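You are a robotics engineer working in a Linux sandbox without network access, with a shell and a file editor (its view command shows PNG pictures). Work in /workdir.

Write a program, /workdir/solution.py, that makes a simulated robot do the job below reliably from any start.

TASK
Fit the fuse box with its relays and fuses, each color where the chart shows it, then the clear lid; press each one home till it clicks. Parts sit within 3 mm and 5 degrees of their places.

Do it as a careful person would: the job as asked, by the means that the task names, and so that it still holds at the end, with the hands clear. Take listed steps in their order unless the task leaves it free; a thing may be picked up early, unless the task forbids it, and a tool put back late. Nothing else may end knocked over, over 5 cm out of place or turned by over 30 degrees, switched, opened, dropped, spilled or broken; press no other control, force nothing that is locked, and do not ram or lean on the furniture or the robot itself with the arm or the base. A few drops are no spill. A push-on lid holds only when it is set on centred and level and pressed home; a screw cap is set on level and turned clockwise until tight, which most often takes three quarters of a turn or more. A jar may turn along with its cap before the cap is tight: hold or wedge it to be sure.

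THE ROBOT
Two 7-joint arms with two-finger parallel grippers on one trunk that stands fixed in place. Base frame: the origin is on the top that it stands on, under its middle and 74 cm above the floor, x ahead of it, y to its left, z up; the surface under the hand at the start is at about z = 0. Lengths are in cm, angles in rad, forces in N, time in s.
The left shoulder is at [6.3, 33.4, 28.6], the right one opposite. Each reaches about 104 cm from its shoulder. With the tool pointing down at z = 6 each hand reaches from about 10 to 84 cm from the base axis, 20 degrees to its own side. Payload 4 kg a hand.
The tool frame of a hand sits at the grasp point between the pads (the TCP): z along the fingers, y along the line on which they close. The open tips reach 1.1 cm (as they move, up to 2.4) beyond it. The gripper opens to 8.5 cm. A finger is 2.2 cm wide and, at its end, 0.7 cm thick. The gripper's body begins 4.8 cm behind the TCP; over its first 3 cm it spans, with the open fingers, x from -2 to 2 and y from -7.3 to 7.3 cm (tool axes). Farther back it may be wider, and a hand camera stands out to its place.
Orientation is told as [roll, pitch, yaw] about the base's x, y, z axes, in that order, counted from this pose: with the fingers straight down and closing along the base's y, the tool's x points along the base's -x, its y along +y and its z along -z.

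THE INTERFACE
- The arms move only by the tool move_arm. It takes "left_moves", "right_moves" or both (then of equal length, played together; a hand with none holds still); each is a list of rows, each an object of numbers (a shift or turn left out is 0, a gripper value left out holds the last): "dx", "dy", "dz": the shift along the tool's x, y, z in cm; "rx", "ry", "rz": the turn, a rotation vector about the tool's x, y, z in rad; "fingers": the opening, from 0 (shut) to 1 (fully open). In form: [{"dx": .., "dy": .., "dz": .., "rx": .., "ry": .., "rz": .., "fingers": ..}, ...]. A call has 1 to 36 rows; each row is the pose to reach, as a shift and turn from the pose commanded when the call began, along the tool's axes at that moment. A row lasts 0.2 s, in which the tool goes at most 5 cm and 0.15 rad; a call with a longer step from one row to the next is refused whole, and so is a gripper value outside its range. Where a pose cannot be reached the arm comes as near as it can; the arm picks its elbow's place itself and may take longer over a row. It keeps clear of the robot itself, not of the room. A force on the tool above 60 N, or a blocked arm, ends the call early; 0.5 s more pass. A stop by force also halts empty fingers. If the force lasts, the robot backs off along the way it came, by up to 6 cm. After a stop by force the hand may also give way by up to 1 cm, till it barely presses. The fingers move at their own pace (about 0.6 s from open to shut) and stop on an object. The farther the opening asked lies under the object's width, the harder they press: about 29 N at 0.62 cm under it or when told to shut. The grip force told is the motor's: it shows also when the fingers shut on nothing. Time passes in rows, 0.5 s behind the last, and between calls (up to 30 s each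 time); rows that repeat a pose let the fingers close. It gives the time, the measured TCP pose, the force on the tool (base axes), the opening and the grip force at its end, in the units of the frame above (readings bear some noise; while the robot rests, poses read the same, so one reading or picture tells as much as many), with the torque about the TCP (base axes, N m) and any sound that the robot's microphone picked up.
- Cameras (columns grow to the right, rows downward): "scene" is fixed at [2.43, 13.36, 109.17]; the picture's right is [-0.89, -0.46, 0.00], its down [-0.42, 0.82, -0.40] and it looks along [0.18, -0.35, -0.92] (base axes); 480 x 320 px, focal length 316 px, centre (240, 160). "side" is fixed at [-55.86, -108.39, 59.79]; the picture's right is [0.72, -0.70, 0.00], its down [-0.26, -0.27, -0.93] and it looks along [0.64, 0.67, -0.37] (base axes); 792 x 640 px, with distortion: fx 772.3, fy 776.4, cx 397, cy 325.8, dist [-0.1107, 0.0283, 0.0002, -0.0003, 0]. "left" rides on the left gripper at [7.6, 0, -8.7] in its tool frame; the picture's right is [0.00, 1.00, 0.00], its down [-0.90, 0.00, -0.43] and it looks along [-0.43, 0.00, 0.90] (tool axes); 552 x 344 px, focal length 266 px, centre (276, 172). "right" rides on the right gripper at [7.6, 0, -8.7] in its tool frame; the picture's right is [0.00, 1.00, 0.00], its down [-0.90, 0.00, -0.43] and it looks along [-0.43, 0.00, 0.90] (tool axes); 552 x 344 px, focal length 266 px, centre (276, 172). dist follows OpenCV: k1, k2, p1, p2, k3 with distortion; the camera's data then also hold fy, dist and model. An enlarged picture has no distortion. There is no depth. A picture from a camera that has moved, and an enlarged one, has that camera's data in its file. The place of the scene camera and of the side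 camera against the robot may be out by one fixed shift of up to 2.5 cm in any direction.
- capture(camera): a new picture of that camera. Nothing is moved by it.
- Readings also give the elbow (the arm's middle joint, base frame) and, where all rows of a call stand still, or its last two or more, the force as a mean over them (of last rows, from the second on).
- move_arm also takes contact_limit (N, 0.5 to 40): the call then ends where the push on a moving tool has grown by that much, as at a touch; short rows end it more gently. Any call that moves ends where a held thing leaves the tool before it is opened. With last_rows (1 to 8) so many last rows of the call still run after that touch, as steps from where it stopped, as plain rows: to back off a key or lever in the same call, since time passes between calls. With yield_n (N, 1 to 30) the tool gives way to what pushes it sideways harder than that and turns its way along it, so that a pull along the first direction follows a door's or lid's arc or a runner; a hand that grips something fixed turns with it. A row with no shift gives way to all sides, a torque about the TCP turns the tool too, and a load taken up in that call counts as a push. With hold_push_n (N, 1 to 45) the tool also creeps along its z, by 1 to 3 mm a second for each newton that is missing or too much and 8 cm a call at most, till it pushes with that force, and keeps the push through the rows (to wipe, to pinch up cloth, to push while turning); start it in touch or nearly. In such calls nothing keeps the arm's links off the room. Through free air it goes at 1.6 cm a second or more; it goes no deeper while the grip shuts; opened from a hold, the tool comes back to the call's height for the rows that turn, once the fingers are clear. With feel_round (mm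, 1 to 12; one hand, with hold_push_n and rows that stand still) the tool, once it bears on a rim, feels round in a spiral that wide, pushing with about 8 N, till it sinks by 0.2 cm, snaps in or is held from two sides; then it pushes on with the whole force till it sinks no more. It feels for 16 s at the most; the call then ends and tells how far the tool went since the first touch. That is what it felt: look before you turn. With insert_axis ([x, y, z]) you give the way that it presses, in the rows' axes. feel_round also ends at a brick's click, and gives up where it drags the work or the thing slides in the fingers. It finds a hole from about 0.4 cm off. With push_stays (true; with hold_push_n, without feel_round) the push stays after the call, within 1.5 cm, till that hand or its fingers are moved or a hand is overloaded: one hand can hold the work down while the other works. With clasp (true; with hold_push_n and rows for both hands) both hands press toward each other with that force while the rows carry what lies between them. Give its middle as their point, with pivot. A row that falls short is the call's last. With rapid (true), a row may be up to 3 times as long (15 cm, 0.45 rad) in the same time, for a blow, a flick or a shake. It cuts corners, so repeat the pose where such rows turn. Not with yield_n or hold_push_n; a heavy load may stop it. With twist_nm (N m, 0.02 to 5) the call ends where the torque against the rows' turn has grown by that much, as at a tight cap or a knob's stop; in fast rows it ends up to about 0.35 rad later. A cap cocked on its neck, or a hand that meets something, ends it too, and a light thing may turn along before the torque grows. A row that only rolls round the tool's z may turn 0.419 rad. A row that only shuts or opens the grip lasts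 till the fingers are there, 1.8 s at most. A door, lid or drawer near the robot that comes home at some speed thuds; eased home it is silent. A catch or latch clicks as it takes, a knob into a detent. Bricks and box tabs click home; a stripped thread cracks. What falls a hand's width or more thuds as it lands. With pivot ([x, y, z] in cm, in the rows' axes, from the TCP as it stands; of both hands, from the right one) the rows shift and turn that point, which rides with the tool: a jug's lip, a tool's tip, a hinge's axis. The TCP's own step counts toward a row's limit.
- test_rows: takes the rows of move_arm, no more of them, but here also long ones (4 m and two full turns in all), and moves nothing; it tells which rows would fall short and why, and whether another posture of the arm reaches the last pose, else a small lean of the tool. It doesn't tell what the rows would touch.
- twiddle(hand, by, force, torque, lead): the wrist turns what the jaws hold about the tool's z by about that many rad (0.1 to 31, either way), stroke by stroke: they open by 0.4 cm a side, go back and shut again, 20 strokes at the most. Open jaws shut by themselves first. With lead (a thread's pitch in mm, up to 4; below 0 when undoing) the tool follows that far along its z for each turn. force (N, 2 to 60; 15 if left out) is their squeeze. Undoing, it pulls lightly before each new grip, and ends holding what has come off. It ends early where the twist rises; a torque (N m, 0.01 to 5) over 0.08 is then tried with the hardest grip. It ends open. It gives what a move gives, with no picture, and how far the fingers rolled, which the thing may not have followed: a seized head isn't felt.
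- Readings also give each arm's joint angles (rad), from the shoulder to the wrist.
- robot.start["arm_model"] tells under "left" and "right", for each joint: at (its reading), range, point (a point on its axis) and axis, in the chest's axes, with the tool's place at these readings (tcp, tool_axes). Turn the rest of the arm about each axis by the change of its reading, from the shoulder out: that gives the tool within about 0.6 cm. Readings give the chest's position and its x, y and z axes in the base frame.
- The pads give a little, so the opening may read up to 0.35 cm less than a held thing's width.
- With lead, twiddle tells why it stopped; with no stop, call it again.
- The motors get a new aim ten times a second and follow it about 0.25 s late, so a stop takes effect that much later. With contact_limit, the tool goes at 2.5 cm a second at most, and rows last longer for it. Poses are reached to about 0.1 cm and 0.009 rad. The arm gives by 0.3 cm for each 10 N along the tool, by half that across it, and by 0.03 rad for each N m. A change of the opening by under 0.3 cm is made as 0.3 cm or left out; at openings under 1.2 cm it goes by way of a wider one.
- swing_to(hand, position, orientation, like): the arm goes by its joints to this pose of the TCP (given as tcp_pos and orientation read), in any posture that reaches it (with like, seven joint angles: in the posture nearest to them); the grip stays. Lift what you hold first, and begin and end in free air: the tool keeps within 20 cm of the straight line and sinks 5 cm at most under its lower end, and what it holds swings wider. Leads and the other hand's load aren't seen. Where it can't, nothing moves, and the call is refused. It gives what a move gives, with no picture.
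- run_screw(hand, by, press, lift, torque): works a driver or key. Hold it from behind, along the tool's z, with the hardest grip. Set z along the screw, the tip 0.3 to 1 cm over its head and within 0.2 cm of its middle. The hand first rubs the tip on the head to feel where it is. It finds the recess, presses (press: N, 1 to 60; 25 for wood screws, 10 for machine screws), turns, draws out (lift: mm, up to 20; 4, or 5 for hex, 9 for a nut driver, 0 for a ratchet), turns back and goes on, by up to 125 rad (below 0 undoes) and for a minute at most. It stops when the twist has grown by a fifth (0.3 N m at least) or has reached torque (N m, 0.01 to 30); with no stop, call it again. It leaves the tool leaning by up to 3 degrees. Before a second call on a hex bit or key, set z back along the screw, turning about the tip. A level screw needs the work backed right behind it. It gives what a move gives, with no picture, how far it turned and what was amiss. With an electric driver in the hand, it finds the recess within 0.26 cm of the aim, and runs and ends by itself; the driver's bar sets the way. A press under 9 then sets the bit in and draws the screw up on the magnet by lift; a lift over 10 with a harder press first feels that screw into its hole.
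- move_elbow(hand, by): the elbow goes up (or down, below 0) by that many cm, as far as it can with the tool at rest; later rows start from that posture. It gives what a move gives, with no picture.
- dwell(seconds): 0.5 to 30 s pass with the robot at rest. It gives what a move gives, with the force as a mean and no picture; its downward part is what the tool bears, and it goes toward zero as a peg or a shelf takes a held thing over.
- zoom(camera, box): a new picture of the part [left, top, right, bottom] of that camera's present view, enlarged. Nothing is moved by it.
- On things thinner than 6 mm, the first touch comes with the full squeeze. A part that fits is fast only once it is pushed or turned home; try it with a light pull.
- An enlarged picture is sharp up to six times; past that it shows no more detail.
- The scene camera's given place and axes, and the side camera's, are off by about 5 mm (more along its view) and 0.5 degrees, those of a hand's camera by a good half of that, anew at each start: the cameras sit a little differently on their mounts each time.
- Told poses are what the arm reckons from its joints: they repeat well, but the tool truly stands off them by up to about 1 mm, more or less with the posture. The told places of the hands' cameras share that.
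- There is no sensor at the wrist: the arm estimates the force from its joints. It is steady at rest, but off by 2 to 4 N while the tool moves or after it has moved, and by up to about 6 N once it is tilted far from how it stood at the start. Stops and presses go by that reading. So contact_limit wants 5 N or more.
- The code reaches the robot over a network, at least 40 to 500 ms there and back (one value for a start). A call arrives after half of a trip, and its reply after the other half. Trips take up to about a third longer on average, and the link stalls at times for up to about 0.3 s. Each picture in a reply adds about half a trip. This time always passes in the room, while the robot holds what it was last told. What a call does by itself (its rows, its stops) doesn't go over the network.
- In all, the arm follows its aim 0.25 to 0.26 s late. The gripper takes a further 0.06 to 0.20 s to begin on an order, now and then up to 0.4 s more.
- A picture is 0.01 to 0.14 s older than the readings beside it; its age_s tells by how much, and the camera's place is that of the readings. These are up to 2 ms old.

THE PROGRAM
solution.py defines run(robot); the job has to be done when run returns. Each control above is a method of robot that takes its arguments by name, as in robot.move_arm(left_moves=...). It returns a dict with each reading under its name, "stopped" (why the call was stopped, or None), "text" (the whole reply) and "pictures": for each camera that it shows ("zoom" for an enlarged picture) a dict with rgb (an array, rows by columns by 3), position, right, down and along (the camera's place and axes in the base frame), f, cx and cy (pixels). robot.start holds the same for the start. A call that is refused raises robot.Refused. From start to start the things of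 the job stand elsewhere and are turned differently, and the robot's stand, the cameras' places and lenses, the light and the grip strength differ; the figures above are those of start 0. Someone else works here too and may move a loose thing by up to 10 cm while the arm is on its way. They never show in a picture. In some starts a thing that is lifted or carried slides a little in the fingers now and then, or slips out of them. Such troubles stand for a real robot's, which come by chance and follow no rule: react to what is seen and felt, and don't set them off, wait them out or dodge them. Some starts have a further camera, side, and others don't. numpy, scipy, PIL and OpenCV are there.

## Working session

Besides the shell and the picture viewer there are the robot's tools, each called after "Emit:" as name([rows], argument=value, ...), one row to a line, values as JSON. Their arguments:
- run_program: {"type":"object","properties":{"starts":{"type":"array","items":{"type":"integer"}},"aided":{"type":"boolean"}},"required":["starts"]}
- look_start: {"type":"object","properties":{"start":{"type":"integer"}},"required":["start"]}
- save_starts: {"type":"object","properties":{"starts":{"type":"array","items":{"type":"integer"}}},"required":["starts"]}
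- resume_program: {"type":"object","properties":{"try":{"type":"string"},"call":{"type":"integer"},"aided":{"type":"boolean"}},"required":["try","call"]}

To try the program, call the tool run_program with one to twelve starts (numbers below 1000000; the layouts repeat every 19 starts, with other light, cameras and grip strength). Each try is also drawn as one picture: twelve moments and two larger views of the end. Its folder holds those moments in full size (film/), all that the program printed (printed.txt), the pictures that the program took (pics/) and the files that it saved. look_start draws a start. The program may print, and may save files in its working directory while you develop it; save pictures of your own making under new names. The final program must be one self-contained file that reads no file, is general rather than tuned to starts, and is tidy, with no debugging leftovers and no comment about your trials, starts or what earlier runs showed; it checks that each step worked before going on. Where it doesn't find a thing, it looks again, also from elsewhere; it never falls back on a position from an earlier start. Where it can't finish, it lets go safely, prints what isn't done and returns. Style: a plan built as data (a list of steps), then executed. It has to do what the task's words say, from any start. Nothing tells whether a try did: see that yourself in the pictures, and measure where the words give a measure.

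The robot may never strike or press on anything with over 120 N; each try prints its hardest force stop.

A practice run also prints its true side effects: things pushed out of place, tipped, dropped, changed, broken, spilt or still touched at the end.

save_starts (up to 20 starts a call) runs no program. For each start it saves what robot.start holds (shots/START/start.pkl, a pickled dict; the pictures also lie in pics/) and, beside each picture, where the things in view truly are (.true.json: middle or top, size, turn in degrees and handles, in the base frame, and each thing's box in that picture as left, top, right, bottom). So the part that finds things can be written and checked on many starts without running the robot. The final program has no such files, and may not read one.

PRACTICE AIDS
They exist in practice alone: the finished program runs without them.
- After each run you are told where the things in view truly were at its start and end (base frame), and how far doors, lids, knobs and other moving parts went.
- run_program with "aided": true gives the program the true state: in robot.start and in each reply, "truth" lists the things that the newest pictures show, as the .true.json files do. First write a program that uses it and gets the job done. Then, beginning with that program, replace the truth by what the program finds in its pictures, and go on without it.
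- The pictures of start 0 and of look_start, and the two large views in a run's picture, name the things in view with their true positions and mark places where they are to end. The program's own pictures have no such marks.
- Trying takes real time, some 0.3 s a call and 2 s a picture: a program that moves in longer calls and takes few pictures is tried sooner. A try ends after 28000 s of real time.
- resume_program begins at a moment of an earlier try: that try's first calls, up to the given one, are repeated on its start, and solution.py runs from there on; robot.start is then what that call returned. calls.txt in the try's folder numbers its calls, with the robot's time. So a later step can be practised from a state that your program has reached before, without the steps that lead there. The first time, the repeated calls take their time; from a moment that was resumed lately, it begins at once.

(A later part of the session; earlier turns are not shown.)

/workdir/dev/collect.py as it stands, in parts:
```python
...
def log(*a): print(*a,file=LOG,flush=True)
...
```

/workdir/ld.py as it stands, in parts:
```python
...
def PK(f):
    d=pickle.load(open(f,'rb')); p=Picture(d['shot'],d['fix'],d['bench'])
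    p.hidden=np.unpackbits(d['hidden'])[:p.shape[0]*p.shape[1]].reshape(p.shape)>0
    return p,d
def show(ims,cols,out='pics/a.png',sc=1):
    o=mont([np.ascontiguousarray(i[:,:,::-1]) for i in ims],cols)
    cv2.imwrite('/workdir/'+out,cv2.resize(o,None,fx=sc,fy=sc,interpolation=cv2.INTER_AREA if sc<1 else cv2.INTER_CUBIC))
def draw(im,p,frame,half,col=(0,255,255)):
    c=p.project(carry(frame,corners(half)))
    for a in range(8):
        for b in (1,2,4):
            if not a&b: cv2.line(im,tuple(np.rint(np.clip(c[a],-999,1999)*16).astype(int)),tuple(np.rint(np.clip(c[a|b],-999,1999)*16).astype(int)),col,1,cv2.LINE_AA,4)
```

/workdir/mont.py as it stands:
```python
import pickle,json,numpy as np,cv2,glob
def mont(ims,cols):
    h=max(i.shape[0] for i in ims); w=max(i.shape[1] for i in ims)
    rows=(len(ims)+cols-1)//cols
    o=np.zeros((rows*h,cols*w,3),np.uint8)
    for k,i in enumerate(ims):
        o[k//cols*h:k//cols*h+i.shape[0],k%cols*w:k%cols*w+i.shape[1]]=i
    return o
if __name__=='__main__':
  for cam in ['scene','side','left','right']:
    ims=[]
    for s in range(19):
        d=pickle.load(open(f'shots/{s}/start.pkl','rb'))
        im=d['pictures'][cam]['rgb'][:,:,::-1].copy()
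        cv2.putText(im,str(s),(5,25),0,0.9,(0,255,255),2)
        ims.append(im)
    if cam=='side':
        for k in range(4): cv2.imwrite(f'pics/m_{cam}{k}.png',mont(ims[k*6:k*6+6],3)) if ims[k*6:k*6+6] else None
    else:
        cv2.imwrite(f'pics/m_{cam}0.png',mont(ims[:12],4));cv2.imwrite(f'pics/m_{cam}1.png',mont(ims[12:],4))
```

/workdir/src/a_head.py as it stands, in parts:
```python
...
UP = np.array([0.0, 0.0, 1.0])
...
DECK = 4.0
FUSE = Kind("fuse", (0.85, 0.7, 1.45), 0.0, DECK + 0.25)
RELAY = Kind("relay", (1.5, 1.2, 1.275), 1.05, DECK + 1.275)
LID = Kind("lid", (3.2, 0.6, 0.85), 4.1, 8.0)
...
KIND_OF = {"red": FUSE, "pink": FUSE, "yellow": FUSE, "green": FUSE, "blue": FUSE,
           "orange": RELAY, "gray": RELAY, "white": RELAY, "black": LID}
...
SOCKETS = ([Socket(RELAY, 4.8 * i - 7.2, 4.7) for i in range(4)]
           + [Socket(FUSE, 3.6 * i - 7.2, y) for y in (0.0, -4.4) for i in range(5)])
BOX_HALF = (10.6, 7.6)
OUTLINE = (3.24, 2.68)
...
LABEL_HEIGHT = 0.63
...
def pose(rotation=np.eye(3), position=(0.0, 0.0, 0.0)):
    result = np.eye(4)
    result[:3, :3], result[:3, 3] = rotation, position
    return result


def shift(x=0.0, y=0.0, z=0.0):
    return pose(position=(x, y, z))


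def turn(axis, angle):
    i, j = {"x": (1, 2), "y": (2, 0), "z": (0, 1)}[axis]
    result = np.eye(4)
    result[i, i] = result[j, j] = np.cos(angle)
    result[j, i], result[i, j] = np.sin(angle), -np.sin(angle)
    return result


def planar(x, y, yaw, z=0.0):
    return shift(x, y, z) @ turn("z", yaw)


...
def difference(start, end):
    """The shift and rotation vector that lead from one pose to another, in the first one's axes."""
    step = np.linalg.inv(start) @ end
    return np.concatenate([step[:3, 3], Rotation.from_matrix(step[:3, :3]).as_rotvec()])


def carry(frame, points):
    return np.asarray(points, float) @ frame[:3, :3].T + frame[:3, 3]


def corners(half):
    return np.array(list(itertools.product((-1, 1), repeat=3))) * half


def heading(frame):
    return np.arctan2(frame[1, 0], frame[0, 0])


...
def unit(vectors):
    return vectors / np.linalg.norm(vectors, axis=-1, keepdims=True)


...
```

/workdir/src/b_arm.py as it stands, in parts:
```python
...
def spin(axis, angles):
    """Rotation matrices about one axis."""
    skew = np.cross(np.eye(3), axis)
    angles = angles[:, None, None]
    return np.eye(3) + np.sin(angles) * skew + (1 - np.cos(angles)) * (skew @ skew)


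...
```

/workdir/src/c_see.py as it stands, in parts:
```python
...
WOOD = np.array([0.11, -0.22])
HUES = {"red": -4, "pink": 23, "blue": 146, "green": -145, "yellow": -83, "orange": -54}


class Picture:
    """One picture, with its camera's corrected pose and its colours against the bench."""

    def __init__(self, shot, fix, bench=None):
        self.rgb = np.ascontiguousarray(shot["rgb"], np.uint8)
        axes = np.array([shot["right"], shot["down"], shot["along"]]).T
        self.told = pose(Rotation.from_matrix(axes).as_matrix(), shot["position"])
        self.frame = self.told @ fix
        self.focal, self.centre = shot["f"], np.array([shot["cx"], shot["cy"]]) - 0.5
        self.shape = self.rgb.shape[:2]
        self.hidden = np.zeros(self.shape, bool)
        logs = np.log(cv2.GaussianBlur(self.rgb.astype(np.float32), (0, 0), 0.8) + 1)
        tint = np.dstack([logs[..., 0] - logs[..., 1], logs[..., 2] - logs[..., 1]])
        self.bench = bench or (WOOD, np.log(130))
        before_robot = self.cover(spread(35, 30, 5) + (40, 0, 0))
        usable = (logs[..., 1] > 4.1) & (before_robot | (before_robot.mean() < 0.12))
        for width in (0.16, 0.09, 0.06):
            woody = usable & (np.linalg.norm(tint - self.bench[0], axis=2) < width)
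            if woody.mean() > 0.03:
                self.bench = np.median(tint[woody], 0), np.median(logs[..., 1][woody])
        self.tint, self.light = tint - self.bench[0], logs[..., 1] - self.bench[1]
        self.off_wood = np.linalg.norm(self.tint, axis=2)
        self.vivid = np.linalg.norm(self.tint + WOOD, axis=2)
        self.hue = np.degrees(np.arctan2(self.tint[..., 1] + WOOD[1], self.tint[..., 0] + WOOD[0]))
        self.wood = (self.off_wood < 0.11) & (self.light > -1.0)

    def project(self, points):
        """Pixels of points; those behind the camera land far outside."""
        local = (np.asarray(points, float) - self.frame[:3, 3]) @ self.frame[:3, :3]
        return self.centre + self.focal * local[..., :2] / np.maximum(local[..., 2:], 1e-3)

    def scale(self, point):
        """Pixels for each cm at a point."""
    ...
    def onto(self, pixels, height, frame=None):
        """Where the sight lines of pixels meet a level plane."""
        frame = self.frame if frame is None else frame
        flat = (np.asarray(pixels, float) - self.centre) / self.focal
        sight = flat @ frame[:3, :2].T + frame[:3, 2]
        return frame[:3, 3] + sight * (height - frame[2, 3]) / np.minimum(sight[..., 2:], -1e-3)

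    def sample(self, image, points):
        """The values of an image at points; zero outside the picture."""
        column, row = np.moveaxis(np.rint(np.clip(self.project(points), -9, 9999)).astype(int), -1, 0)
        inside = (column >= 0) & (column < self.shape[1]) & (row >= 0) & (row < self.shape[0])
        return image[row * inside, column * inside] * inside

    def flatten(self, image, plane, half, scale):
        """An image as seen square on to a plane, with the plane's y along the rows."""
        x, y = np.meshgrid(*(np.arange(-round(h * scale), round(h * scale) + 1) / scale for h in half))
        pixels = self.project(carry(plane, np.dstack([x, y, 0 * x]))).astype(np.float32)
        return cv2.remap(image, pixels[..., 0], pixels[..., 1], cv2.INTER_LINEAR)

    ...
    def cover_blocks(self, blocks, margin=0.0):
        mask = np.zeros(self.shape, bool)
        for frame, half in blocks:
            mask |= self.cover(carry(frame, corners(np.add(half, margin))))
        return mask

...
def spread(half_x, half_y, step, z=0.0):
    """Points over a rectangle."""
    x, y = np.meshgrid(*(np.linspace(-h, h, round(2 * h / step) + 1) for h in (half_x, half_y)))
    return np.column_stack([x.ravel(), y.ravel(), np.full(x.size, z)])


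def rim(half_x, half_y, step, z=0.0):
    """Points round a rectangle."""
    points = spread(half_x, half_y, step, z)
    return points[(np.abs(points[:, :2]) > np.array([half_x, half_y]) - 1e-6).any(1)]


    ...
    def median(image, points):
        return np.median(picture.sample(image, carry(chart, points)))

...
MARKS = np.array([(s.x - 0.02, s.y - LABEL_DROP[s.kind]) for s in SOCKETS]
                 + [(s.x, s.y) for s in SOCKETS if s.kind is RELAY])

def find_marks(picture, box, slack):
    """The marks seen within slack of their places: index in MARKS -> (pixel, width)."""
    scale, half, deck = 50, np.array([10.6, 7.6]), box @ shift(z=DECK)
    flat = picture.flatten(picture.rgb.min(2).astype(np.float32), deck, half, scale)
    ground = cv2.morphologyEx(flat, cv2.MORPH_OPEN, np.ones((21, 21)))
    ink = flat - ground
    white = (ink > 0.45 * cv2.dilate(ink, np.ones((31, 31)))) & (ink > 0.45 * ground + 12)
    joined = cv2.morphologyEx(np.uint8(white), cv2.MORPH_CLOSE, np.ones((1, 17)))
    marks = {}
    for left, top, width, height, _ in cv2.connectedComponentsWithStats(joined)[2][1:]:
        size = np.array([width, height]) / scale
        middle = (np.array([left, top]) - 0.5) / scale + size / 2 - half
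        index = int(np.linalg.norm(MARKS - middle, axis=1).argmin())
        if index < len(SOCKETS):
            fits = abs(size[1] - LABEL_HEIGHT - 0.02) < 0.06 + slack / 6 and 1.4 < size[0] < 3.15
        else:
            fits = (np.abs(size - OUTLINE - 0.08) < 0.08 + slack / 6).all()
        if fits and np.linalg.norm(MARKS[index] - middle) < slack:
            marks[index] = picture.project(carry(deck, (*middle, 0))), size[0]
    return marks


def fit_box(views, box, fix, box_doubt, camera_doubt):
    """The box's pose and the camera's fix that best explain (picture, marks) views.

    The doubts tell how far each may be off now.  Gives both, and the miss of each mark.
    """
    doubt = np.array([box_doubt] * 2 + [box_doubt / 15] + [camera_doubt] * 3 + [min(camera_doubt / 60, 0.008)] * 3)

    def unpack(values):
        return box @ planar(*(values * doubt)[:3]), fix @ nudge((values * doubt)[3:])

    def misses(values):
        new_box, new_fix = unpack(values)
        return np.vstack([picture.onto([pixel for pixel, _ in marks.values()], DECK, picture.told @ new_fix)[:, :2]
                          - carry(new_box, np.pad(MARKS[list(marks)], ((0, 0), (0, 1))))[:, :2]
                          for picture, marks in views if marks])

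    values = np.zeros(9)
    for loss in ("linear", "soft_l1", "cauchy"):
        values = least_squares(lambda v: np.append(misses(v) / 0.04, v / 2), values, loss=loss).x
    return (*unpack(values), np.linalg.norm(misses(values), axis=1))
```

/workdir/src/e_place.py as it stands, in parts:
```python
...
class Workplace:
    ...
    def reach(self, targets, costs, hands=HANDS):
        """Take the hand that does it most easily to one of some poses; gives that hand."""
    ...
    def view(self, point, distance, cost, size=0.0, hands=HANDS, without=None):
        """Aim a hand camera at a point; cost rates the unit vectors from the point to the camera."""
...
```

View /workdir/pics/a.png

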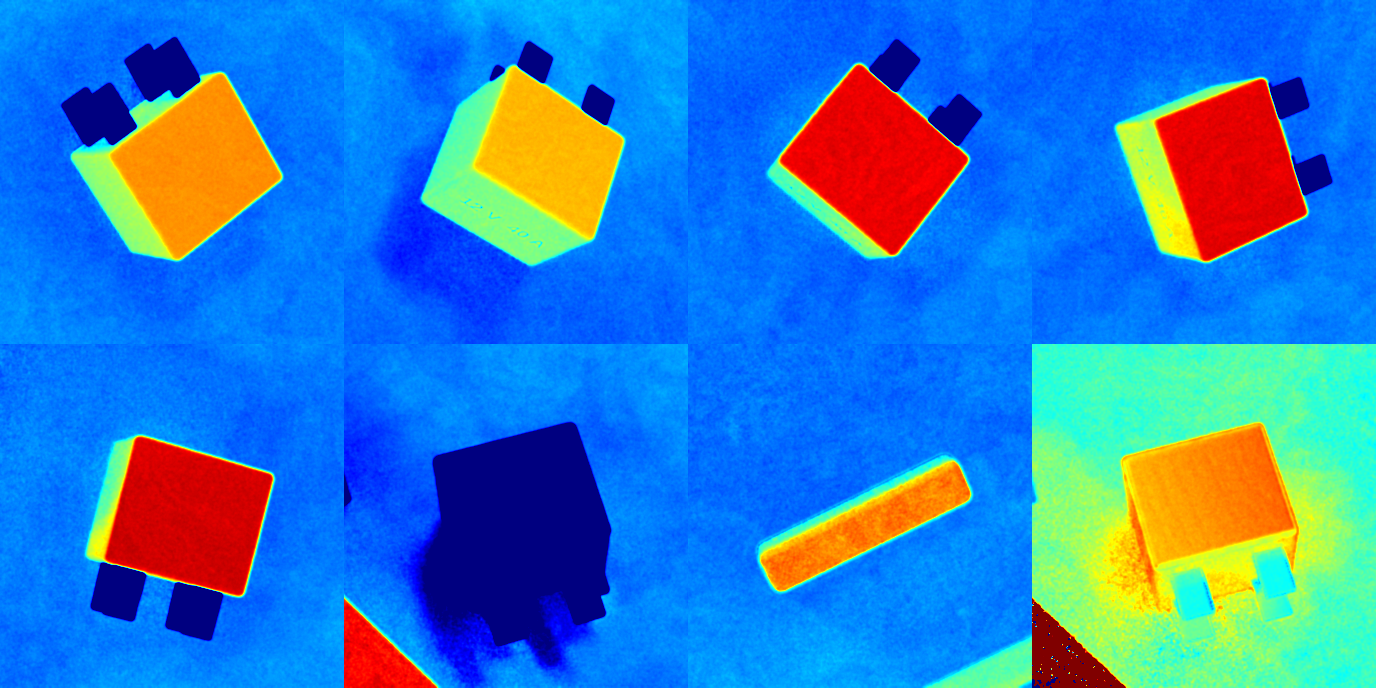

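```bash
cd /workdir && python3 - <<'E'
import re
s=open('src/c_see.py').read()
old=s[s.index('def find_marks'):s.index('def fit_box')]
new='''def find_marks(picture, box, slack):
    """The marks seen within slack of their places: index in MARKS -> (pixel, width)."""
    scale, half, deck = 50, np.array(BOX_HALF), box @ shift(z=DECK)
    flat = picture.flatten(picture.rgb.min(2).astype(np.float32), deck, half, scale)
    hidden = picture.flatten(np.float32(~picture.hidden), deck, half, scale) < 1
    ground = cv2.morphologyEx(flat, cv2.MORPH_OPEN, np.ones((55, 25)))
    ink = flat - ground
    white = (ink > 0.5 * cv2.dilate(ink, np.ones((21, 31)))) & (ink > 0.45 * ground + 12)
    joined = cv2.morphologyEx(np.uint8(white & ~hidden), cv2.MORPH_CLOSE, np.ones((1, 17)))
    marks = {}
    for left, top, width, height, _ in cv2.connectedComponentsWithStats(joined)[2][1:]:
        size = np.array([width, height]) / scale
        middle = (np.array([left, top]) - 0.5) / scale + size / 2 - half
        index = int(np.linalg.norm(MARKS - middle, axis=1).argmin())
        if index < len(SOCKETS):
            fits = abs(size[1] - LABEL_HEIGHT - 0.04) < 0.09 + slack / 6 and 1.4 < size[0] < 3.15
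        else:
            fits = (np.abs(size - OUTLINE - 0.15) < 0.12 + slack / 6).all()
        if fits and np.linalg.norm(MARKS[index] - middle) < slack:
            marks[index] = picture.project(carry(deck, (*middle, 0))), size[0]
    return marks


'''
s=s.replace(old,new)
open('src/c_see.py','w').write(s)
E
cat > t12.py <<'E'
from ld import *
def P(f,fix=np.eye(4),blur=0):
    j=json.load(open(f+'.json')); j['rgb']=cv2.imread(f+'.png')[:,:,::-1]
    if blur: j['rgb']=cv2.GaussianBlur(j['rgb'],(0,0),blur)
    return Picture(j,fix)
for blur in (0,.7,1.1):
  for ns in (['013','017','021'],['033','037','041']):
    box=planar(51.974,6.088,-3.1365); fix=np.eye(4)
    ps=[P(f'runs/005_start5/pics/{n}_zoom',blur=blur) for n in ns]
    for sl in (1.2,.4,.15):
        v=[(p,find_marks(p,box,sl)) for p in ps]
        box,fix,mis=fit_box(v,box,fix,1,.5)
        for p in ps: p.frame=p.told@fix
    print(blur,[len(m) for _,m in v],box[:2,3],heading(box),difference(np.eye(4),fix),np.median(mis),mis.max())
    print('   ',np.array([[m[i][1] if i in m else 0 for i in range(18)] for _,m in v]).round(2)[0])
E
python3 t12.py
```

```text
0 [18, 18, 16] [51.973  6.085] -3.136563824715152 [-0.159 -0.003 -0.212 -0.007 -0.001 -0.004] 0.012582743957519361 0.08950068378023447
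    [1.74 2.86 2.54 2.82 1.74 2.92 1.82 2.88 1.68 2.52 2.84 2.84 2.34 2.5  3.4  3.38 3.4  3.4 ]
0 [18, 17, 18] [52.099  6.197] -3.1389590536825973 [ 0.037 -0.     0.068 -0.003 -0.    -0.002] 0.01371056590955515 0.031805842007031335
    [1.8  2.94 2.56 2.86 1.82 2.96 1.84 2.92 1.7  2.6  2.86 2.84 2.38 2.56 3.5  3.48 3.46 3.42]
0.7 [18, 18, 16] [51.974  6.086] -3.136385414090025 [-0.144 -0.005 -0.215 -0.007 -0.001 -0.004] 0.014086071783218822 0.08174647367154204
    [1.76 2.86 2.54 2.82 1.74 2.9  1.8  2.88 1.66 2.52 2.82 2.8  2.34 2.5  3.44 3.42 3.42 3.42]
0.7 [18, 17, 18] [52.1    6.197] -3.1390358283649533 [ 0.024 -0.006  0.067 -0.003  0.    -0.002] 0.01280324040083944 0.04009741597441621
    [1.8  2.92 2.56 2.84 1.82 2.96 1.82 2.92 1.66 2.6  2.86 2.84 2.36 2.58 3.52 3.5  3.46 3.42]
1.1 [18, 17, 16] [51.975  6.085] -3.136537485865689 [-0.138  0.005 -0.216 -0.007 -0.002 -0.005] 0.013230606104877288 0.032860168507988105
    [1.76 2.88 2.56 2.82 1.76 2.94 1.82 2.88 1.64 2.54 2.84 2.8  2.34 2.54 3.44 3.46 3.46 3.46]
1.1 [17, 17, 18] [52.101  6.196] -3.1398190926239087 [ 0.054  0.     0.066 -0.003 -0.001 -0.001] 0.0117014980721179 0.050013203677073396
    [1.8  2.92 2.56 2.82 1.86 3.   1.84 2.92 1.66 2.62 2.86 2.82 2.38 2.6  0.   3.5  3.5  3.46]
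```

```bash
cd /workdir && cat > t14.py <<'E'
from ld import *
# tints of things per start, in hand pictures / scene
import collections
acc=collections.defaultdict(list)
for s in range(19):
    d=pickle.load(open(f'shots/{s}/start.pkl','rb'))
    for cam in ('left','right'):
        p=Picture(d['pictures'][cam],np.eye(4))
        for t in json.load(open(f'shots/{s}/pics/000_{cam}.true.json'))['things']:
            if 'chart' in t['name']: continue
            c=np.array(t['centre'])
            if 'lid' in t['name']:
                for nm,pts in (('handle',carry(planar(*c[:2],np.radians(t['yaw']),5.8),spread(2,0,1))),('lid',carry(planar(*c[:2],np.radians(t['yaw']),4.1),rim(7,4,1)))):
                    q=p.project(pts)
                    if (q>3).all() and (q[:,0]<549).all() and (q[:,1]<200).all():
                        acc[nm].append([np.median(p.sample(i,pts)) for i in (p.tint[...,0],p.tint[...,1],p.light)])
            elif 'relay' in t['name']:
                pts=carry(planar(*c[:2],np.radians(t['yaw']),2.4),spread(.5,.3,.3)+(0,-.5,0))
                q=p.project(pts)
                if (q>3).all() and (q[:,0]<549).all() and (q[:,1]<200).all():
                    acc[t['name']].append([np.median(p.sample(i,pts)) for i in (p.tint[...,0],p.tint[...,1],p.light)])
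for k,v in acc.items(): print(k); print(np.array(v).round(2).T)
E
python3 t14.py
```

```text
handle
[[-0.1  -0.1  -0.1  -0.11 -0.12 -0.09]
 [ 0.25  0.24  0.22  0.24  0.23  0.23]
 [-1.03 -1.08 -1.01 -1.16 -1.09 -1.17]]
lid
[[-0.07 -0.06]
 [ 0.05  0.03]
 [-0.26 -0.23]]
gray relay
[[-0.12 -0.12 -0.13 -0.11 -0.12 -0.11 -0.13 -0.11 -0.13]
 [ 0.24  0.25  0.25  0.25  0.23  0.21  0.24  0.24  0.25]
 [-0.19 -0.16 -0.25 -0.24 -0.2  -0.21 -0.11 -0.26 -0.22]]
orange relay
[[ 0.53  0.55  0.54  0.41  0.56  0.53  0.56  0.53  0.55  0.53]
 [-0.59 -0.78 -0.74 -0.22 -0.76 -0.56 -0.76 -0.6  -0.76 -0.58]
 [-0.27 -0.29 -0.3  -0.1  -0.34 -0.31 -0.36 -0.28 -0.3  -0.31]]
white relay
[[-0.09 -0.09 -0.08 -0.09 -0.08 -0.09]
 [ 0.19  0.19  0.18  0.19  0.19  0.18]
 [ 0.35  0.3   0.28  0.34  0.34  0.34]]
```

```bash
cd /workdir && python3 - <<'E'
s=open('src/c_see.py').read()
s=s.replace('''HUES = {"red": -4, "pink": 23, "blue": 146, "green": -145, "yellow": -83, "orange": -54}
''','''HUES = {"red": -4, "pink": 23, "blue": 146, "green": -145, "yellow": -83, "orange": -54}
TINTS = {"red": (1.16, 0.13), "pink": (0.44, 0.44), "blue": (-0.76, 0.65), "green": (-1.04, -0.44),
         "yellow": (0.05, -1.2), "orange": (0.55, -0.62), "brass": (0.3, -0.75),
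         "plain": (-0.1, 0.21), "wood": (0.0, 0.0)}
''')
s=s.replace('''        self.wood = (self.off_wood < 0.11) & (self.light > -1.0)
''','''        self.wood = (self.off_wood < 0.11) & (self.light > -1.0)
        tints = np.array(list(TINTS.values()))
        self.nearest = (self.tint @ tints.T - (tints ** 2).sum(1) / 2).argmax(2)

    def shows(self, *names):
        """The pixels whose tint is nearest to one of the named ones."""
        return np.isin(self.nearest, [list(TINTS).index(name) for name in names])
''')
open('src/c_see.py','w').write(s)
E
cat > src/c_tparts.py <<'E'
# ---------------------------------------------------------------------------- parts in pictures

ON_WIDE_SIDE = turn("x", np.pi / 2)
ON_NARROW_SIDE = turn("x", np.pi / 2) @ turn("z", np.pi / 2)
ON_HEAD = turn("x", np.pi)
PINS = np.array([(x, y, -RELAY.half[2] - RELAY.pins / 2) for x in (-0.85, 0.85) for y in (-0.65, 0.65)])
PIN_HALF = (0.32, 0.04, RELAY.pins / 2)
ROUNDING = 0.04


def resting(kind, attitude):
    """The pose of a thing that rests at the origin in an attitude."""
    extent = np.abs(attitude[2, :3]) @ kind.half
    return shift(z=extent + kind.pins * (attitude[2, 2] > 0.9)) @ attitude


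def grow(mask, pixels):
    """A mask widened, or narrowed if pixels is below zero."""
    size = 2 * max(1, int(round(abs(pixels)))) + 1
    change = cv2.dilate if pixels > 0 else cv2.erode
    return change(np.uint8(mask), cv2.getStructuringElement(cv2.MORPH_ELLIPSE, (size, size))) > 0


def colour_mask(picture, colour):
    """The pixels that look like a thing of a colour; shaded sides take on some of the wood's tint."""
    if colour in TINTS:
        return picture.shows(colour)
    if colour == "black":
        return picture.shows("plain", "wood") & (picture.light < np.median(picture.light) - 0.4)
    cool = cv2.GaussianBlur(picture.tint @ unit(-WOOD), (0, 0), 1.5)
    return picture.shows("plain", "wood") & (cool > 0.055) & (picture.light > -0.95)


def sightings(picture, covered, support):
    """The blobs with the colour and size of a part or the lid's handle: (colour, place, direction).

    support(pixel) tells the height of the surface that a pixel shows.
    """
    plain = picture.shows("plain")
    masks = [(name, picture.shows(name)) for name in HUES]
    masks += [("pale", plain & (picture.light > -0.6)), ("black", plain & (picture.light < -0.6))]
    found = []
    for colour, mask in masks:
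        mask = cv2.morphologyEx(np.uint8(mask & ~picture.hidden & ~covered), cv2.MORPH_OPEN, np.ones((3, 3)))
        count, labels, stats, middles = cv2.connectedComponentsWithStats(mask)
        kind = KIND_OF.get(colour, RELAY)
        least, most = {FUSE: (1.3, 10), RELAY: (3.5, 18), LID: (4.5, 18)}[kind]
        for i in range(1, count):
            height = support(middles[i]) + (kind.pins + 1.4 if kind is LID else 1.2 * kind.half[1])
            place = picture.onto(middles[i], height)
            scale = picture.scale(place)
            if not least < stats[i, cv2.CC_STAT_AREA] / scale ** 2 < most or np.linalg.norm(place) > 115:
                continue
            blob = labels == i
            around = grow(blob, 1.2 * scale) & ~grow(blob, 0.6 * scale)
            points = picture.onto(np.argwhere(blob)[:, ::-1], height)[:, :2]
            sizes, axes = np.linalg.eigh(np.cov(points.T))
            length = np.sqrt(12 * sizes[1])
            if kind is LID:
                fits = 5.4 < length < 8.2 and (picture.off_wood[around] < 0.2).mean() > 0.7
            else:
                fits = length < 5.5 and mask[around].mean() < 0.2 and sizes[0] > 0.06
            name = colour
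            if colour == "pale":
                ground = around & picture.wood
                light = np.median(picture.light[blob]) - (np.median(picture.light[ground]) if ground.any() else 0)
                name, fits = "white" if light > 0.14 else "gray", fits and sizes[0] > 0.2
            if fits:
                found.append((name, place, np.arctan2(axes[1, 1], axes[0, 1])))
    return found


def outline(picture, mask, unsure, point, size):
    """Pixels round the blob at a point, but for those where something else may cut it off."""
    scale = picture.scale(point)
    mask = grow(grow(mask & ~unsure, -0.08 * scale), 0.08 * scale)
    contours = cv2.findContours(np.uint8(mask), cv2.RETR_EXTERNAL, cv2.CHAIN_APPROX_NONE)[0]
    pixel = tuple(float(v) for v in picture.project(point))
    contours = [c for c in contours if cv2.contourArea(c) > scale ** 2
                and cv2.pointPolygonTest(c, pixel, True) > -size * scale]
    if not contours:
        return np.empty((0, 2))
    pixels = max(contours, key=lambda c: cv2.pointPolygonTest(c, pixel, True))[:, 0]
    cut = grow(np.pad(unsure, 1, constant_values=True), 2 + 0.06 * scale)[1:-1, 1:-1]
    pixels = pixels[~cut[pixels[:, 1], pixels[:, 0]]]
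    return pixels[::len(pixels) // 120 + 1].astype(float)


def beyond_block(picture, frame, half, pixels):
    """How far (cm) pixels lie outside the silhouette of a block with rounded edges."""
    hull = picture.project(carry(frame, corners(np.subtract(half, ROUNDING))))
    hull = hull[cv2.convexHull(np.float32(hull), returnPoints=False)[:, 0]]
    normals = unit(np.roll(hull, -1, 0) - hull) @ np.array([[0, -1], [1, 0]])
    return ((pixels[:, None] - hull) * normals).sum(2).max(1) / picture.scale(frame[:3, 3])


def fit_block(picture, pixels, half, placed, count, rounds=25):
    """The pose, out of those that placed(values) gives, whose silhouette best fits an outline.

    Gives the pose and a misfit between 0 (exact) and 1 (nothing fits).
    """
    def gaps(values):
        swell = values[-1] / 50
        return np.append(beyond_block(picture, placed(values[:-1]), half, pixels) - swell, values / 100)

    values = np.zeros(count + 1)
    for width in (0.3, 0.04):
        values = least_squares(gaps, values, loss="cauchy", f_scale=width, max_nfev=rounds, ftol=1e-3).x
    frame = placed(values[:-1])
    return frame, float(np.mean(np.minimum((beyond_block(picture, frame, half, pixels) / 0.12) ** 2, 1)))


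def pin_evidence(picture, frame):
    """How well a relay's pins explain the brass round it, from 0 to 1."""
    body = picture.cover_blocks([(frame, RELAY.half)], 0.08)
    pins = picture.cover_blocks([(frame @ shift(*pin), PIN_HALF) for pin in PINS], 0.03)
    near = picture.cover_blocks([(frame, RELAY.half)], RELAY.pins + 0.2) & ~picture.hidden
    brass = picture.shows("brass", "yellow") & near
    scale = picture.scale(frame[:3, 3])
    brass = grow(grow(brass, -0.06 * scale), 0.06 * scale)
    wrong = (brass & ~pins & ~body).sum() + (pins & ~body & near & ~brass).sum()
    return 1 - wrong / (wrong + (brass & pins).sum() + 0.4 * scale ** 2)


def printed(picture, frame, end):
    """Whether one end (1 or -1) of a fuse bears its number; None if that end is not in view."""
    face = frame @ shift(z=end * FUSE.half[2])
    facing = end * unit(picture.frame[:3, 3] - face[:3, 3]) @ face[:3, 2]
    points = carry(face, spread(0.55, 0.38, 0.03))
    if facing < 0.3 or not picture.sample(~picture.hidden, points).all():
        return None
    brightness = picture.sample(cv2.GaussianBlur(np.log(picture.rgb.sum(2) + 9.0), (0, 0), 0.8), points)
    slopes = np.column_stack([points - points.mean(0), np.ones(len(points))])
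    return (brightness - slopes @ np.linalg.lstsq(slopes, brightness, rcond=1e-6)[0]).std() > 0.07


def measure(picture, colour, point, ground, unsure):
    """The pose of a thing that rests near a point, its misfit, and whether its top end is certain."""
    kind = KIND_OF[colour]
    if kind is RELAY:
        unsure = unsure | picture.shows("brass")
    pixels = outline(picture, colour_mask(picture, colour), unsure | picture.hidden, point, 1.5)
    if len(pixels) < 30:
        return None, 1.0, False
    attitudes = {ON_WIDE_SIDE.tobytes(): 0}
    attitudes = [(np.eye(4), 0.0)] if kind is LID else [(ON_WIDE_SIDE, 0.0), (np.eye(4), 0.02), (ON_NARROW_SIDE, 0.05)]
    if kind is RELAY:
        attitudes.append((ON_HEAD, 0.05))
    choices = []
    for attitude, doubt in attitudes:
        rest = shift(z=ground) @ resting(kind, attitude)
        middle = picture.onto((pixels.min(0) + pixels.max(0)) / 2, rest[2, 3])
        starts = [planar(*middle[:2], yaw) for yaw in np.arange(0, np.pi, np.pi / 18)]
        gaps = np.array([np.abs(beyond_block(picture, start @ rest, kind.half, pixels)).mean() for start in starts])
        for i in np.flatnonzero((gaps < np.roll(gaps, 1)) & (gaps <= np.roll(gaps, -1))):
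            frame, misfit = fit_block(picture, pixels, kind.half, lambda v: starts[i] @ planar(*v) @ rest, 3)
            turned = pose(turn("z", np.pi)[:3, :3] @ frame[:3, :3], frame[:3, 3])
            for twin in (frame, turned):
                pins = 0.5 * (1 - pin_evidence(picture, twin)) if kind is RELAY else 0
                choices.append((misfit + doubt + pins, misfit, twin))
    choices.sort(key=lambda choice: choice[0])
    best, misfit, frame = choices[0]
    if kind is FUSE:
        top, bottom = printed(picture, frame, 1), printed(picture, frame, -1)
        if top is False or bottom:
            frame = frame @ turn("y", np.pi)
        return frame, misfit, top is not None or bottom is not None
    rivals = [score for score, _, other in choices if other[:3, 2] @ frame[:3, 2] < 0.8]
    return frame, misfit, min(rivals, default=np.inf) > best + 0.1
E
sed -i '/attitudes = {ON_WIDE_SIDE.tobytes/d' src/c_tparts.py
cat > t15.py <<'E'
from ld import *
ims=[]
for f in sorted(glob.glob('runs/005_start1/p*z.pkl')):
    p,d=PK(f); im=p.rgb.copy(); k=KIND_OF[d['colour']]
    t0=time.time()
    uns=p.cover_blocks([(d['box']@shift(z=2),(10.75,7.75,2)),(d['box']@shift(z=.6),(13.2,1.8,.65))],.2)
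    fr,mis,sure=measure(p,d['colour'],d['frame'][:3,3]+(.4,-.3,0),0,uns)
    e=difference(d['frame'],fr)
    px=outline(p,colour_mask(p,d['colour']),uns|p.hidden|(p.shows('brass')&(k is RELAY)),d['frame'][:3,3],1.5)
    print(f[-10:-5],d['cam'],d['colour'],(fr-d['frame'])[:3,3],np.degrees(e[3:]).round(1),round(mis,3),sure,round(time.time()-t0,2),round(np.median(beyond_block(p,fr,k.half,px)),3), pin_evidence(p,fr) if k is RELAY else '')
    for q in px: cv2.circle(im,tuple(np.rint(q).astype(int)),1,(255,0,255),-1)
    draw(im,p,fr,k.half)
    ims.append(im[:,104:448])
show(ims,7,sc=.8)
E
python3 t15.py
```

```text
p00_0 left green [0.049 0.068 0.   ] [0.  0.1 0. ] 0.131 False 0.07 -0.012 
p01_0 left green [0.028 0.086 0.   ] [  0.  179.9   0. ] 0.179 False 0.05 -0.013 
p02_0 left blue [0.095 0.127 0.15 ] [ 0.2  0.2 90. ] 0.074 False 0.06 0.004 
p03_0 left red [0.043 0.055 0.   ] [   0.  -179.7   -0. ] 0.028 False 0.06 0.019 
p04_0 left pink [0.042 0.12  0.   ] [-0.   0.3  0. ] 0.012 False 0.05 0.01 
p05_0 left blue [0.057 0.237 0.   ] [0.  0.4 0. ] 0.172 False 0.04 0.003 
p06_0 left red [0.072 0.027 0.15 ] [ 0.1  0.1 90. ] 0.031 False 0.06 -0.015 
p07_0 left pink [0.084 0.083 0.   ] [ -0.  179.8   0. ] 0.086 False 0.06 0.033 
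p08_0 left yellow [ 0.227 -0.051  0.15 ] [-127.  -127.     0.6] 0.501 True 0.11 -0.047 
p09_0 left orange [0.007 0.06  0.   ] [0. 1. 0.] 0.041 True 0.11 0.003 0.8722877737852284
p09_1 left orange [-0.082  0.048  0.   ] [0.  0.6 0. ] 0.119 True 0.11 -0.022 0.8764200209519709
p09_2 left orange [-0.01   0.059  0.   ] [0.  0.2 0. ] 0.276 True 0.13 -0.01 0.8805931807837943
p10_0 left yellow [0.06  0.047 0.15 ] [-126.8 -126.8    1. ] 0.225 False 0.05 -0.049 
p11_0 left gray [-0.052  0.089  0.   ] [-0.  -0.5 -0. ] 0.162 True 0.12 0.035 0.8241191435878983
p11_1 left gray [-0.059  0.094  0.   ] [ 0.  -0.4 -0. ] 0.156 True 0.13 0.026 0.8121779296730829
p11_2 left gray [-0.048  0.062  0.   ] [ 0.  -0.4 -0. ] 0.147 True 0.12 0.022 0.8044941160832302
p12_0 left gray [-0.097  0.138  0.   ] [-0.   0.7  0. ] 0.139 True 0.12 0.047 0.7869472026290666
p12_1 left gray [-0.085  0.124  0.   ] [0.  0.7 0. ] 0.067 True 0.11 0.029 0.794832038347906
p12_2 left gray [-0.054  0.152  0.   ] [0.  0.7 0. ] 0.076 True 0.11 0.032 0.7962833281556326
p13_0 left black [-0.117  0.065  0.   ] [  -0.    -0.  -179.4] 0.101 True 0.02 0.037 
p13_1 left black [-0.045  0.152  0.   ] [  -0.    -0.  -179.4] 0.509 True 0.02 0.083 
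p13_2 left black [-0.096  0.09   0.   ] [  -0.    -0.  -179.4] 0.16 True 0.02 0.043 
p14_0 left white [-0.134  0.074  0.   ] [0.  0.2 0. ] 0.12 True 0.12 0.018 0.8496889596965266
p14_1 left white [-0.194  0.01   0.   ] [-0.   0.1  0. ] 0.032 True 0.1 0.006 0.5542272851613268
p14_2 left white [-0.122  0.053  0.   ] [0. 0. 0.] 0.128 True 0.11 0.02 0.8536228399988612
```

View /workdir/pics/a.png

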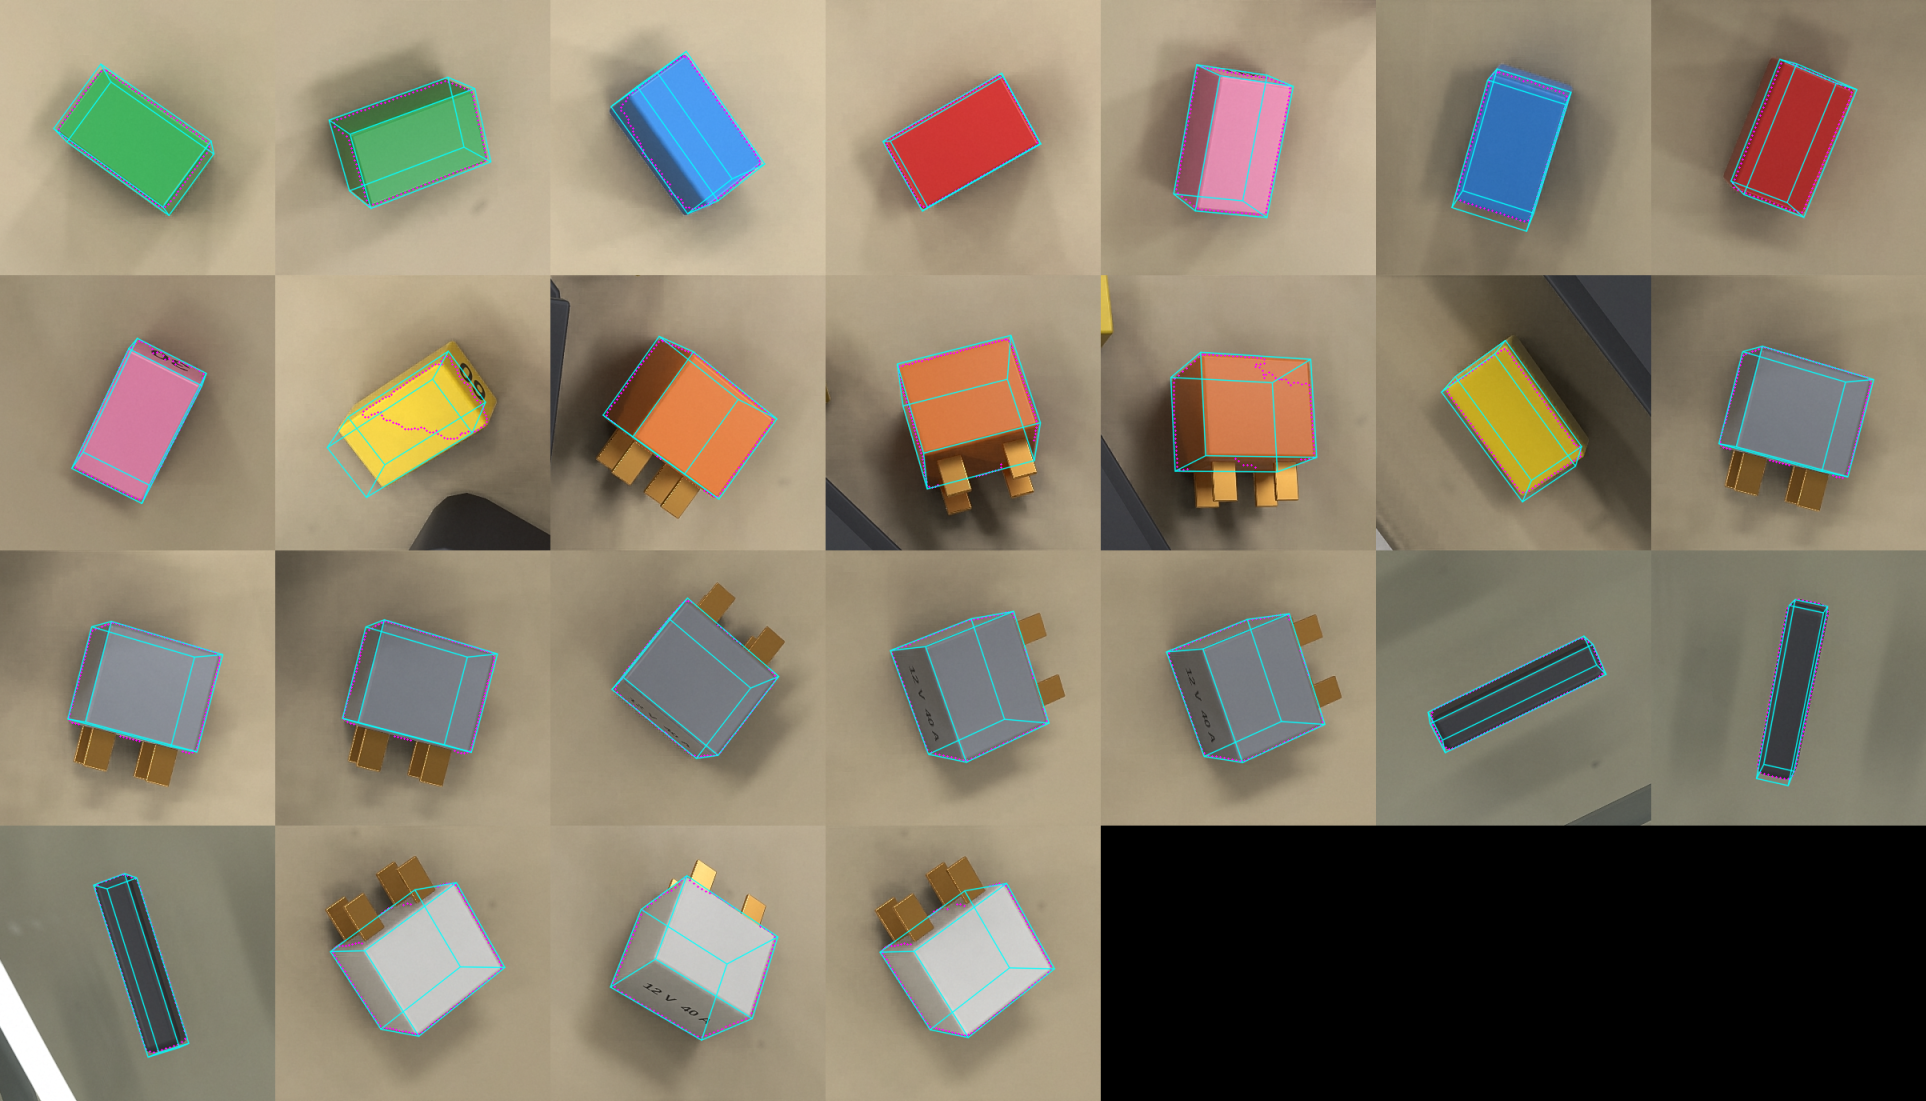

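```bash
cd /workdir && python3 - <<'E'
s=open('src/c_tparts.py').read()
a=s.index('def colour_mask'); b=s.index('def sightings')
s=s[:a]+'''def colour_mask(picture, colour):
    """The pixels that look like a thing of a colour."""
    if colour in TINTS:
        return picture.shows(colour) & ~picture.hidden
    return picture.shows("plain") & ((picture.light < -0.6) == (colour == "black")) & ~picture.hidden


'''+s[b:]
s=s.replace('''    plain = picture.shows("plain")
    masks = [(name, picture.shows(name)) for name in HUES]
    masks += [("pale", plain & (picture.light > -0.6)), ("black", plain & (picture.light < -0.6))]
    found = []
    for colour, mask in masks:
        mask = cv2.morphologyEx(np.uint8(mask & ~picture.hidden & ~covered), cv2.MORPH_OPEN, np.ones((3, 3)))
''','''    found = []
    for colour in (*HUES, "gray", "black"):
        mask = cv2.morphologyEx(np.uint8(colour_mask(picture, colour) & ~covered), cv2.MORPH_OPEN, np.ones((3, 3)))
''').replace('kind = KIND_OF.get(colour, RELAY)','kind = KIND_OF[colour]').replace('if colour == "pale":','if colour == "gray":')
a=s.index('def outline'); b=s.index('def pin_evidence')
s=s[:a]+'''class Edges:
    """The edges in a picture, to which the edges of a block are fitted."""

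    MIDDLES = np.array([p for p in itertools.product((-1, 0, 1), repeat=3) if np.count_nonzero(p) == 2])
    ENDS = MIDDLES[:, None] + np.array([[-1], [1]]) * (MIDDLES == 0)[:, None]

    def __init__(self, picture, point, ignored):
        self.picture, self.scale = picture, picture.scale(point)
        values = np.dstack([picture.light, 2 * picture.tint]).astype(np.float32)
        values = cv2.GaussianBlur(values, (0, 0), 0.015 * self.scale)
        slopes = (np.gradient(values, axis=1) + 1j * np.gradient(values, axis=0)) * self.scale
        doubled = (slopes ** 2).sum(2)
        size = int(0.06 * self.scale) * 2 + 3
        doubled /= cv2.dilate(np.abs(doubled), np.ones((size, size))) + 0.6 ** 2
        doubled[grow(ignored, 0.05 * self.scale)] = 0
        self.sharp, self.blurred = np.dstack([doubled.real, doubled.imag]).astype(np.float32), {}

    def score(self, frames, half, blur):
        """For each pose of a block, the share of its visible edges that lie on the picture's."""
        if blur not in self.blurred:
            self.blurred[blur] = cv2.GaussianBlur(self.sharp, (0, 0), blur * self.scale) * np.hypot(1, blur / 0.03)
        rotations, positions = frames[:, :3, :3], frames[:, None, :3, 3]
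        eye = (self.picture.frame[:3, 3] - positions) @ rotations
        visible = (eye * self.MIDDLES > half).any(2)
        ends = (self.ENDS * np.subtract(half, ROUNDING)).reshape(-1, 3) @ rotations.transpose(0, 2, 1) + positions
        ends = self.picture.project(ends).reshape(-1, 2, 2).astype(np.float32)
        line = ends[:, 1] - ends[:, 0]
        pixels = ends[:, :1] + np.linspace(0.1, 0.9, 10, dtype=np.float32)[:, None] * line[:, None]
        seen = cv2.remap(self.blurred[blur], pixels.reshape(len(frames), -1, 2), None, cv2.INTER_LINEAR)
        seen = seen.reshape(-1, 10, 2).mean(1) @ (1, 1j)
        line = line @ (1, 1j)
        along = -(seen * np.exp(-2j * np.angle(line))).real.reshape(visible.shape)
        lengths = np.abs(line).reshape(visible.shape) * visible
        return (along * lengths).sum(1) / lengths.sum(1)

    def best(self, frames, half, blur):
        scores = self.score(frames, half, blur)
        return frames[scores.argmax()], scores.max()

    def refine(self, frame, half, axes):
        """Shift a block across the third of some axes and turn it about that one till it fits best."""
        for step in (0.12, 0.06, 0.03, 0.012):
            moves = np.linalg.inv(axes) @ pose(position=frame[:3, 3])
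            centre = axes @ pose(position=moves[:3, 3])
            steps = np.arange(-3, 4) * step
            frames = centre @ planar_grid(steps, steps / max(half)) @ np.linalg.inv(centre) @ frame
            frame, score = self.best(frames, half, max(step / 2, 0.02))
        return frame, score


def planar_grid(offsets, yaws):
    """Poses for all offsets along x and y with all yaws."""
    x, y, yaw = (values.ravel() for values in np.meshgrid(offsets, offsets, yaws))
    frames = np.tile(np.eye(4), (len(x), 1, 1))
    frames[:, :3, :3], frames[:, 0, 3], frames[:, 1, 3] = spin(UP, yaw), x, y
    return frames


def blob_middle(picture, colour, point, reach):
    """The middle pixel of the blob of a colour that is nearest a point, if one is within reach."""
    scale = picture.scale(point)
    mask = grow(colour_mask(picture, colour), -0.15 * scale)
    _, _, stats, middles = cv2.connectedComponentsWithStats(np.uint8(mask))
    middles = middles[1:][stats[1:, cv2.CC_STAT_AREA] > 0.6 * scale ** 2]
    gaps = np.linalg.norm(middles - picture.project(point), axis=1) / scale
    return middles[gaps.argmin()] if (gaps < reach).any() else None


'''+s[b:]
a=s.index('def measure')
s=s[:a]+'''def measure(picture, colour, point, ground, ignored):
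    """The pose of a thing that rests near a point, how well it fits, and whether its top end is certain."""
    kind, middle = KIND_OF[colour], blob_middle(picture, colour, point, 2.5)
    if middle is None:
        return None, 0.0, False
    edges = Edges(picture, point, ignored)
    grid = planar_grid(np.linspace(-0.8, 0.8, 9), np.linspace(0, np.pi, 32 if kind is LID else 24, endpoint=False))
    attitudes = [(np.eye(4), 0.0), (ON_WIDE_SIDE, 0.0), (ON_NARROW_SIDE, 0.03), (ON_HEAD, 0.03)]
    choices = []
    for attitude, doubt in attitudes[:{LID: 1, FUSE: 3, RELAY: 4}[kind]]:
        rest = shift(z=ground) @ resting(kind, attitude)
        frames = shift(*picture.onto(middle, rest[2, 3] + 0.4)[:2]) @ grid @ rest
        scores = edges.score(frames, kind.half, 0.12)
        for _ in range(3):
            start = frames[scores.argmax()]
            scores[np.abs(frames[:, :2] - start[:2]).max((1, 2)) < 0.45] = -1
            frame, fit = edges.refine(start, kind.half, np.eye(4))
            for twin in (frame, pose(turn("z", np.pi)[:3, :3] @ frame[:3, :3], frame[:3, 3])):
                pins = 0.4 * pin_evidence(picture, twin) if kind is RELAY else 0
                choices.append((fit - doubt + pins, fit, twin))
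    best, fit, frame = max(choices, key=lambda choice: choice[0])
    if kind is FUSE:
        top, bottom = printed(picture, frame, 1), printed(picture, frame, -1)
        if top is False or bottom:
            frame = frame @ turn("y", np.pi)
        return frame, fit, top is not None or bottom is not None
    rivals = [score for score, _, other in choices if other[:3, 2] @ frame[:3, 2] < 0.8]
    return frame, fit, max(rivals, default=-1) < best - 0.08
'''
s=s.replace('ROUNDING = 0.04','ROUNDING = 0.02')
open('src/c_tparts.py','w').write(s)
E
cat > t15.py <<'E'
from ld import *
ims=[]
for f in sorted(glob.glob('runs/005_start1/p*z.pkl')):
    p,d=PK(f); im=p.rgb.copy(); k=KIND_OF[d['colour']]
    t0=time.time()
    fr,mis,sure=measure(p,d['colour'],d['frame'][:3,3]+(.4,-.3,0),0,p.hidden)
    e=difference(d['frame'],fr)
    fac=abs(unit(p.frame[:3,3]-fr[:3,3])@fr[:3,2])
    print(f[-10:-5],d['cam'],d['colour'],(fr-d['frame'])[:3,3],np.degrees(e[3:]).round(1),round(mis,3),sure,round(fac,2),round(time.time()-t0,2), round(pin_evidence(p,fr),2) if k is RELAY else '')
    draw(im,p,fr,k.half)
    ims.append(im[:,104:448])
show(ims,7,sc=.8)
E
python3 t15.py
```

```text
p00_0 left green [0.004 0.118 0.   ] [ 0.  -0.3 -0. ] 0.602 False 0.22 0.21 
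p01_0 left green [0.051 0.114 0.   ] [0.  0.3 0. ] 0.617 False 0.29 0.16 
p02_0 left blue [0.096 0.125 0.   ] [0.  0.8 0. ] 0.701 False 0.05 0.2 
p03_0 left red [0.038 0.049 0.   ] [  -0.  -179.7   -0. ] 0.68 False 0.05 0.18 
p04_0 left pink [0.054 0.099 0.   ] [-0.   0.4  0. ] 0.745 False 0.16 0.16 
p05_0 left blue [0.013 0.066 0.   ] [  -0. -180.   -0.] 0.72 False 0.25 0.17 
p06_0 left red [0.081 0.114 0.   ] [ 0. -0. -0.] 0.719 False 0.03 0.17 
p07_0 left pink [0.078 0.074 0.   ] [ -0.  179.6   0. ] 0.65 False 0.26 0.16 
p08_0 left yellow [-0.027  0.044  0.   ] [ 0.   0.7 -0. ] 0.618 True 0.39 0.16 
p09_0 left orange [0.012 0.065 0.   ] [0.  0.7 0. ] 0.605 True 0.04 0.25 0.88
p09_1 left orange [-0.036  0.039  0.   ] [-0.   0.5  0. ] 0.582 True 0.42 0.23 0.87
p09_2 left orange [-0.018  0.033  0.   ] [0.  0.5 0. ] 0.563 True 0.21 0.24 0.9
p10_0 left yellow [-0.071  0.017  0.   ] [  -0.  -179.4   -0. ] 0.616 False 0.11 0.16 
p11_0 left gray [0.022 0.044 0.   ] [ 0. -0. -0.] 0.589 True 0.06 0.23 0.77
p11_1 left gray [0.021 0.038 0.   ] [ 0. -0. -0.] 0.597 True 0.06 0.23 0.76
p11_2 left gray [0.028 0.006 0.   ] [ 0. -0. -0.] 0.592 True 0.05 0.33 0.77
p12_0 left gray [-0.091  0.073  0.   ] [0.  0.7 0. ] 0.618 True 0.23 0.32 0.82
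p12_1 left gray [-0.106  0.097  0.   ] [0.  0.2 0. ] 0.657 True 0.41 0.32 0.8
p12_2 left gray [-0.074  0.122  0.   ] [0.  0.2 0. ] 0.653 True 0.41 0.31 0.8
p13_0 left black [-0.087  0.052  0.   ] [  -0.    -0.  -179.3] 0.595 True 0.97 0.07 
p13_1 left black [-0.206 -0.128  0.   ] [  -0.    -0.  -179.6] 0.493 True 0.97 0.07 
p13_2 left black [-0.13   0.025  0.   ] [  -0.    -0.  -179.3] 0.587 True 0.97 0.07 
p14_0 left white [-0.154  0.025  0.   ] [ 0.  -0.1 -0. ] 0.464 True 0.24 0.23 0.83
p14_1 left white [-0.16  -0.011  0.   ] [0.  0.1 0. ] 0.646 True 0.5 0.23 0.55
p14_2 left white [-0.138 -0.     0.   ] [0.  0.1 0. ] 0.469 True 0.24 0.23 0.83
```

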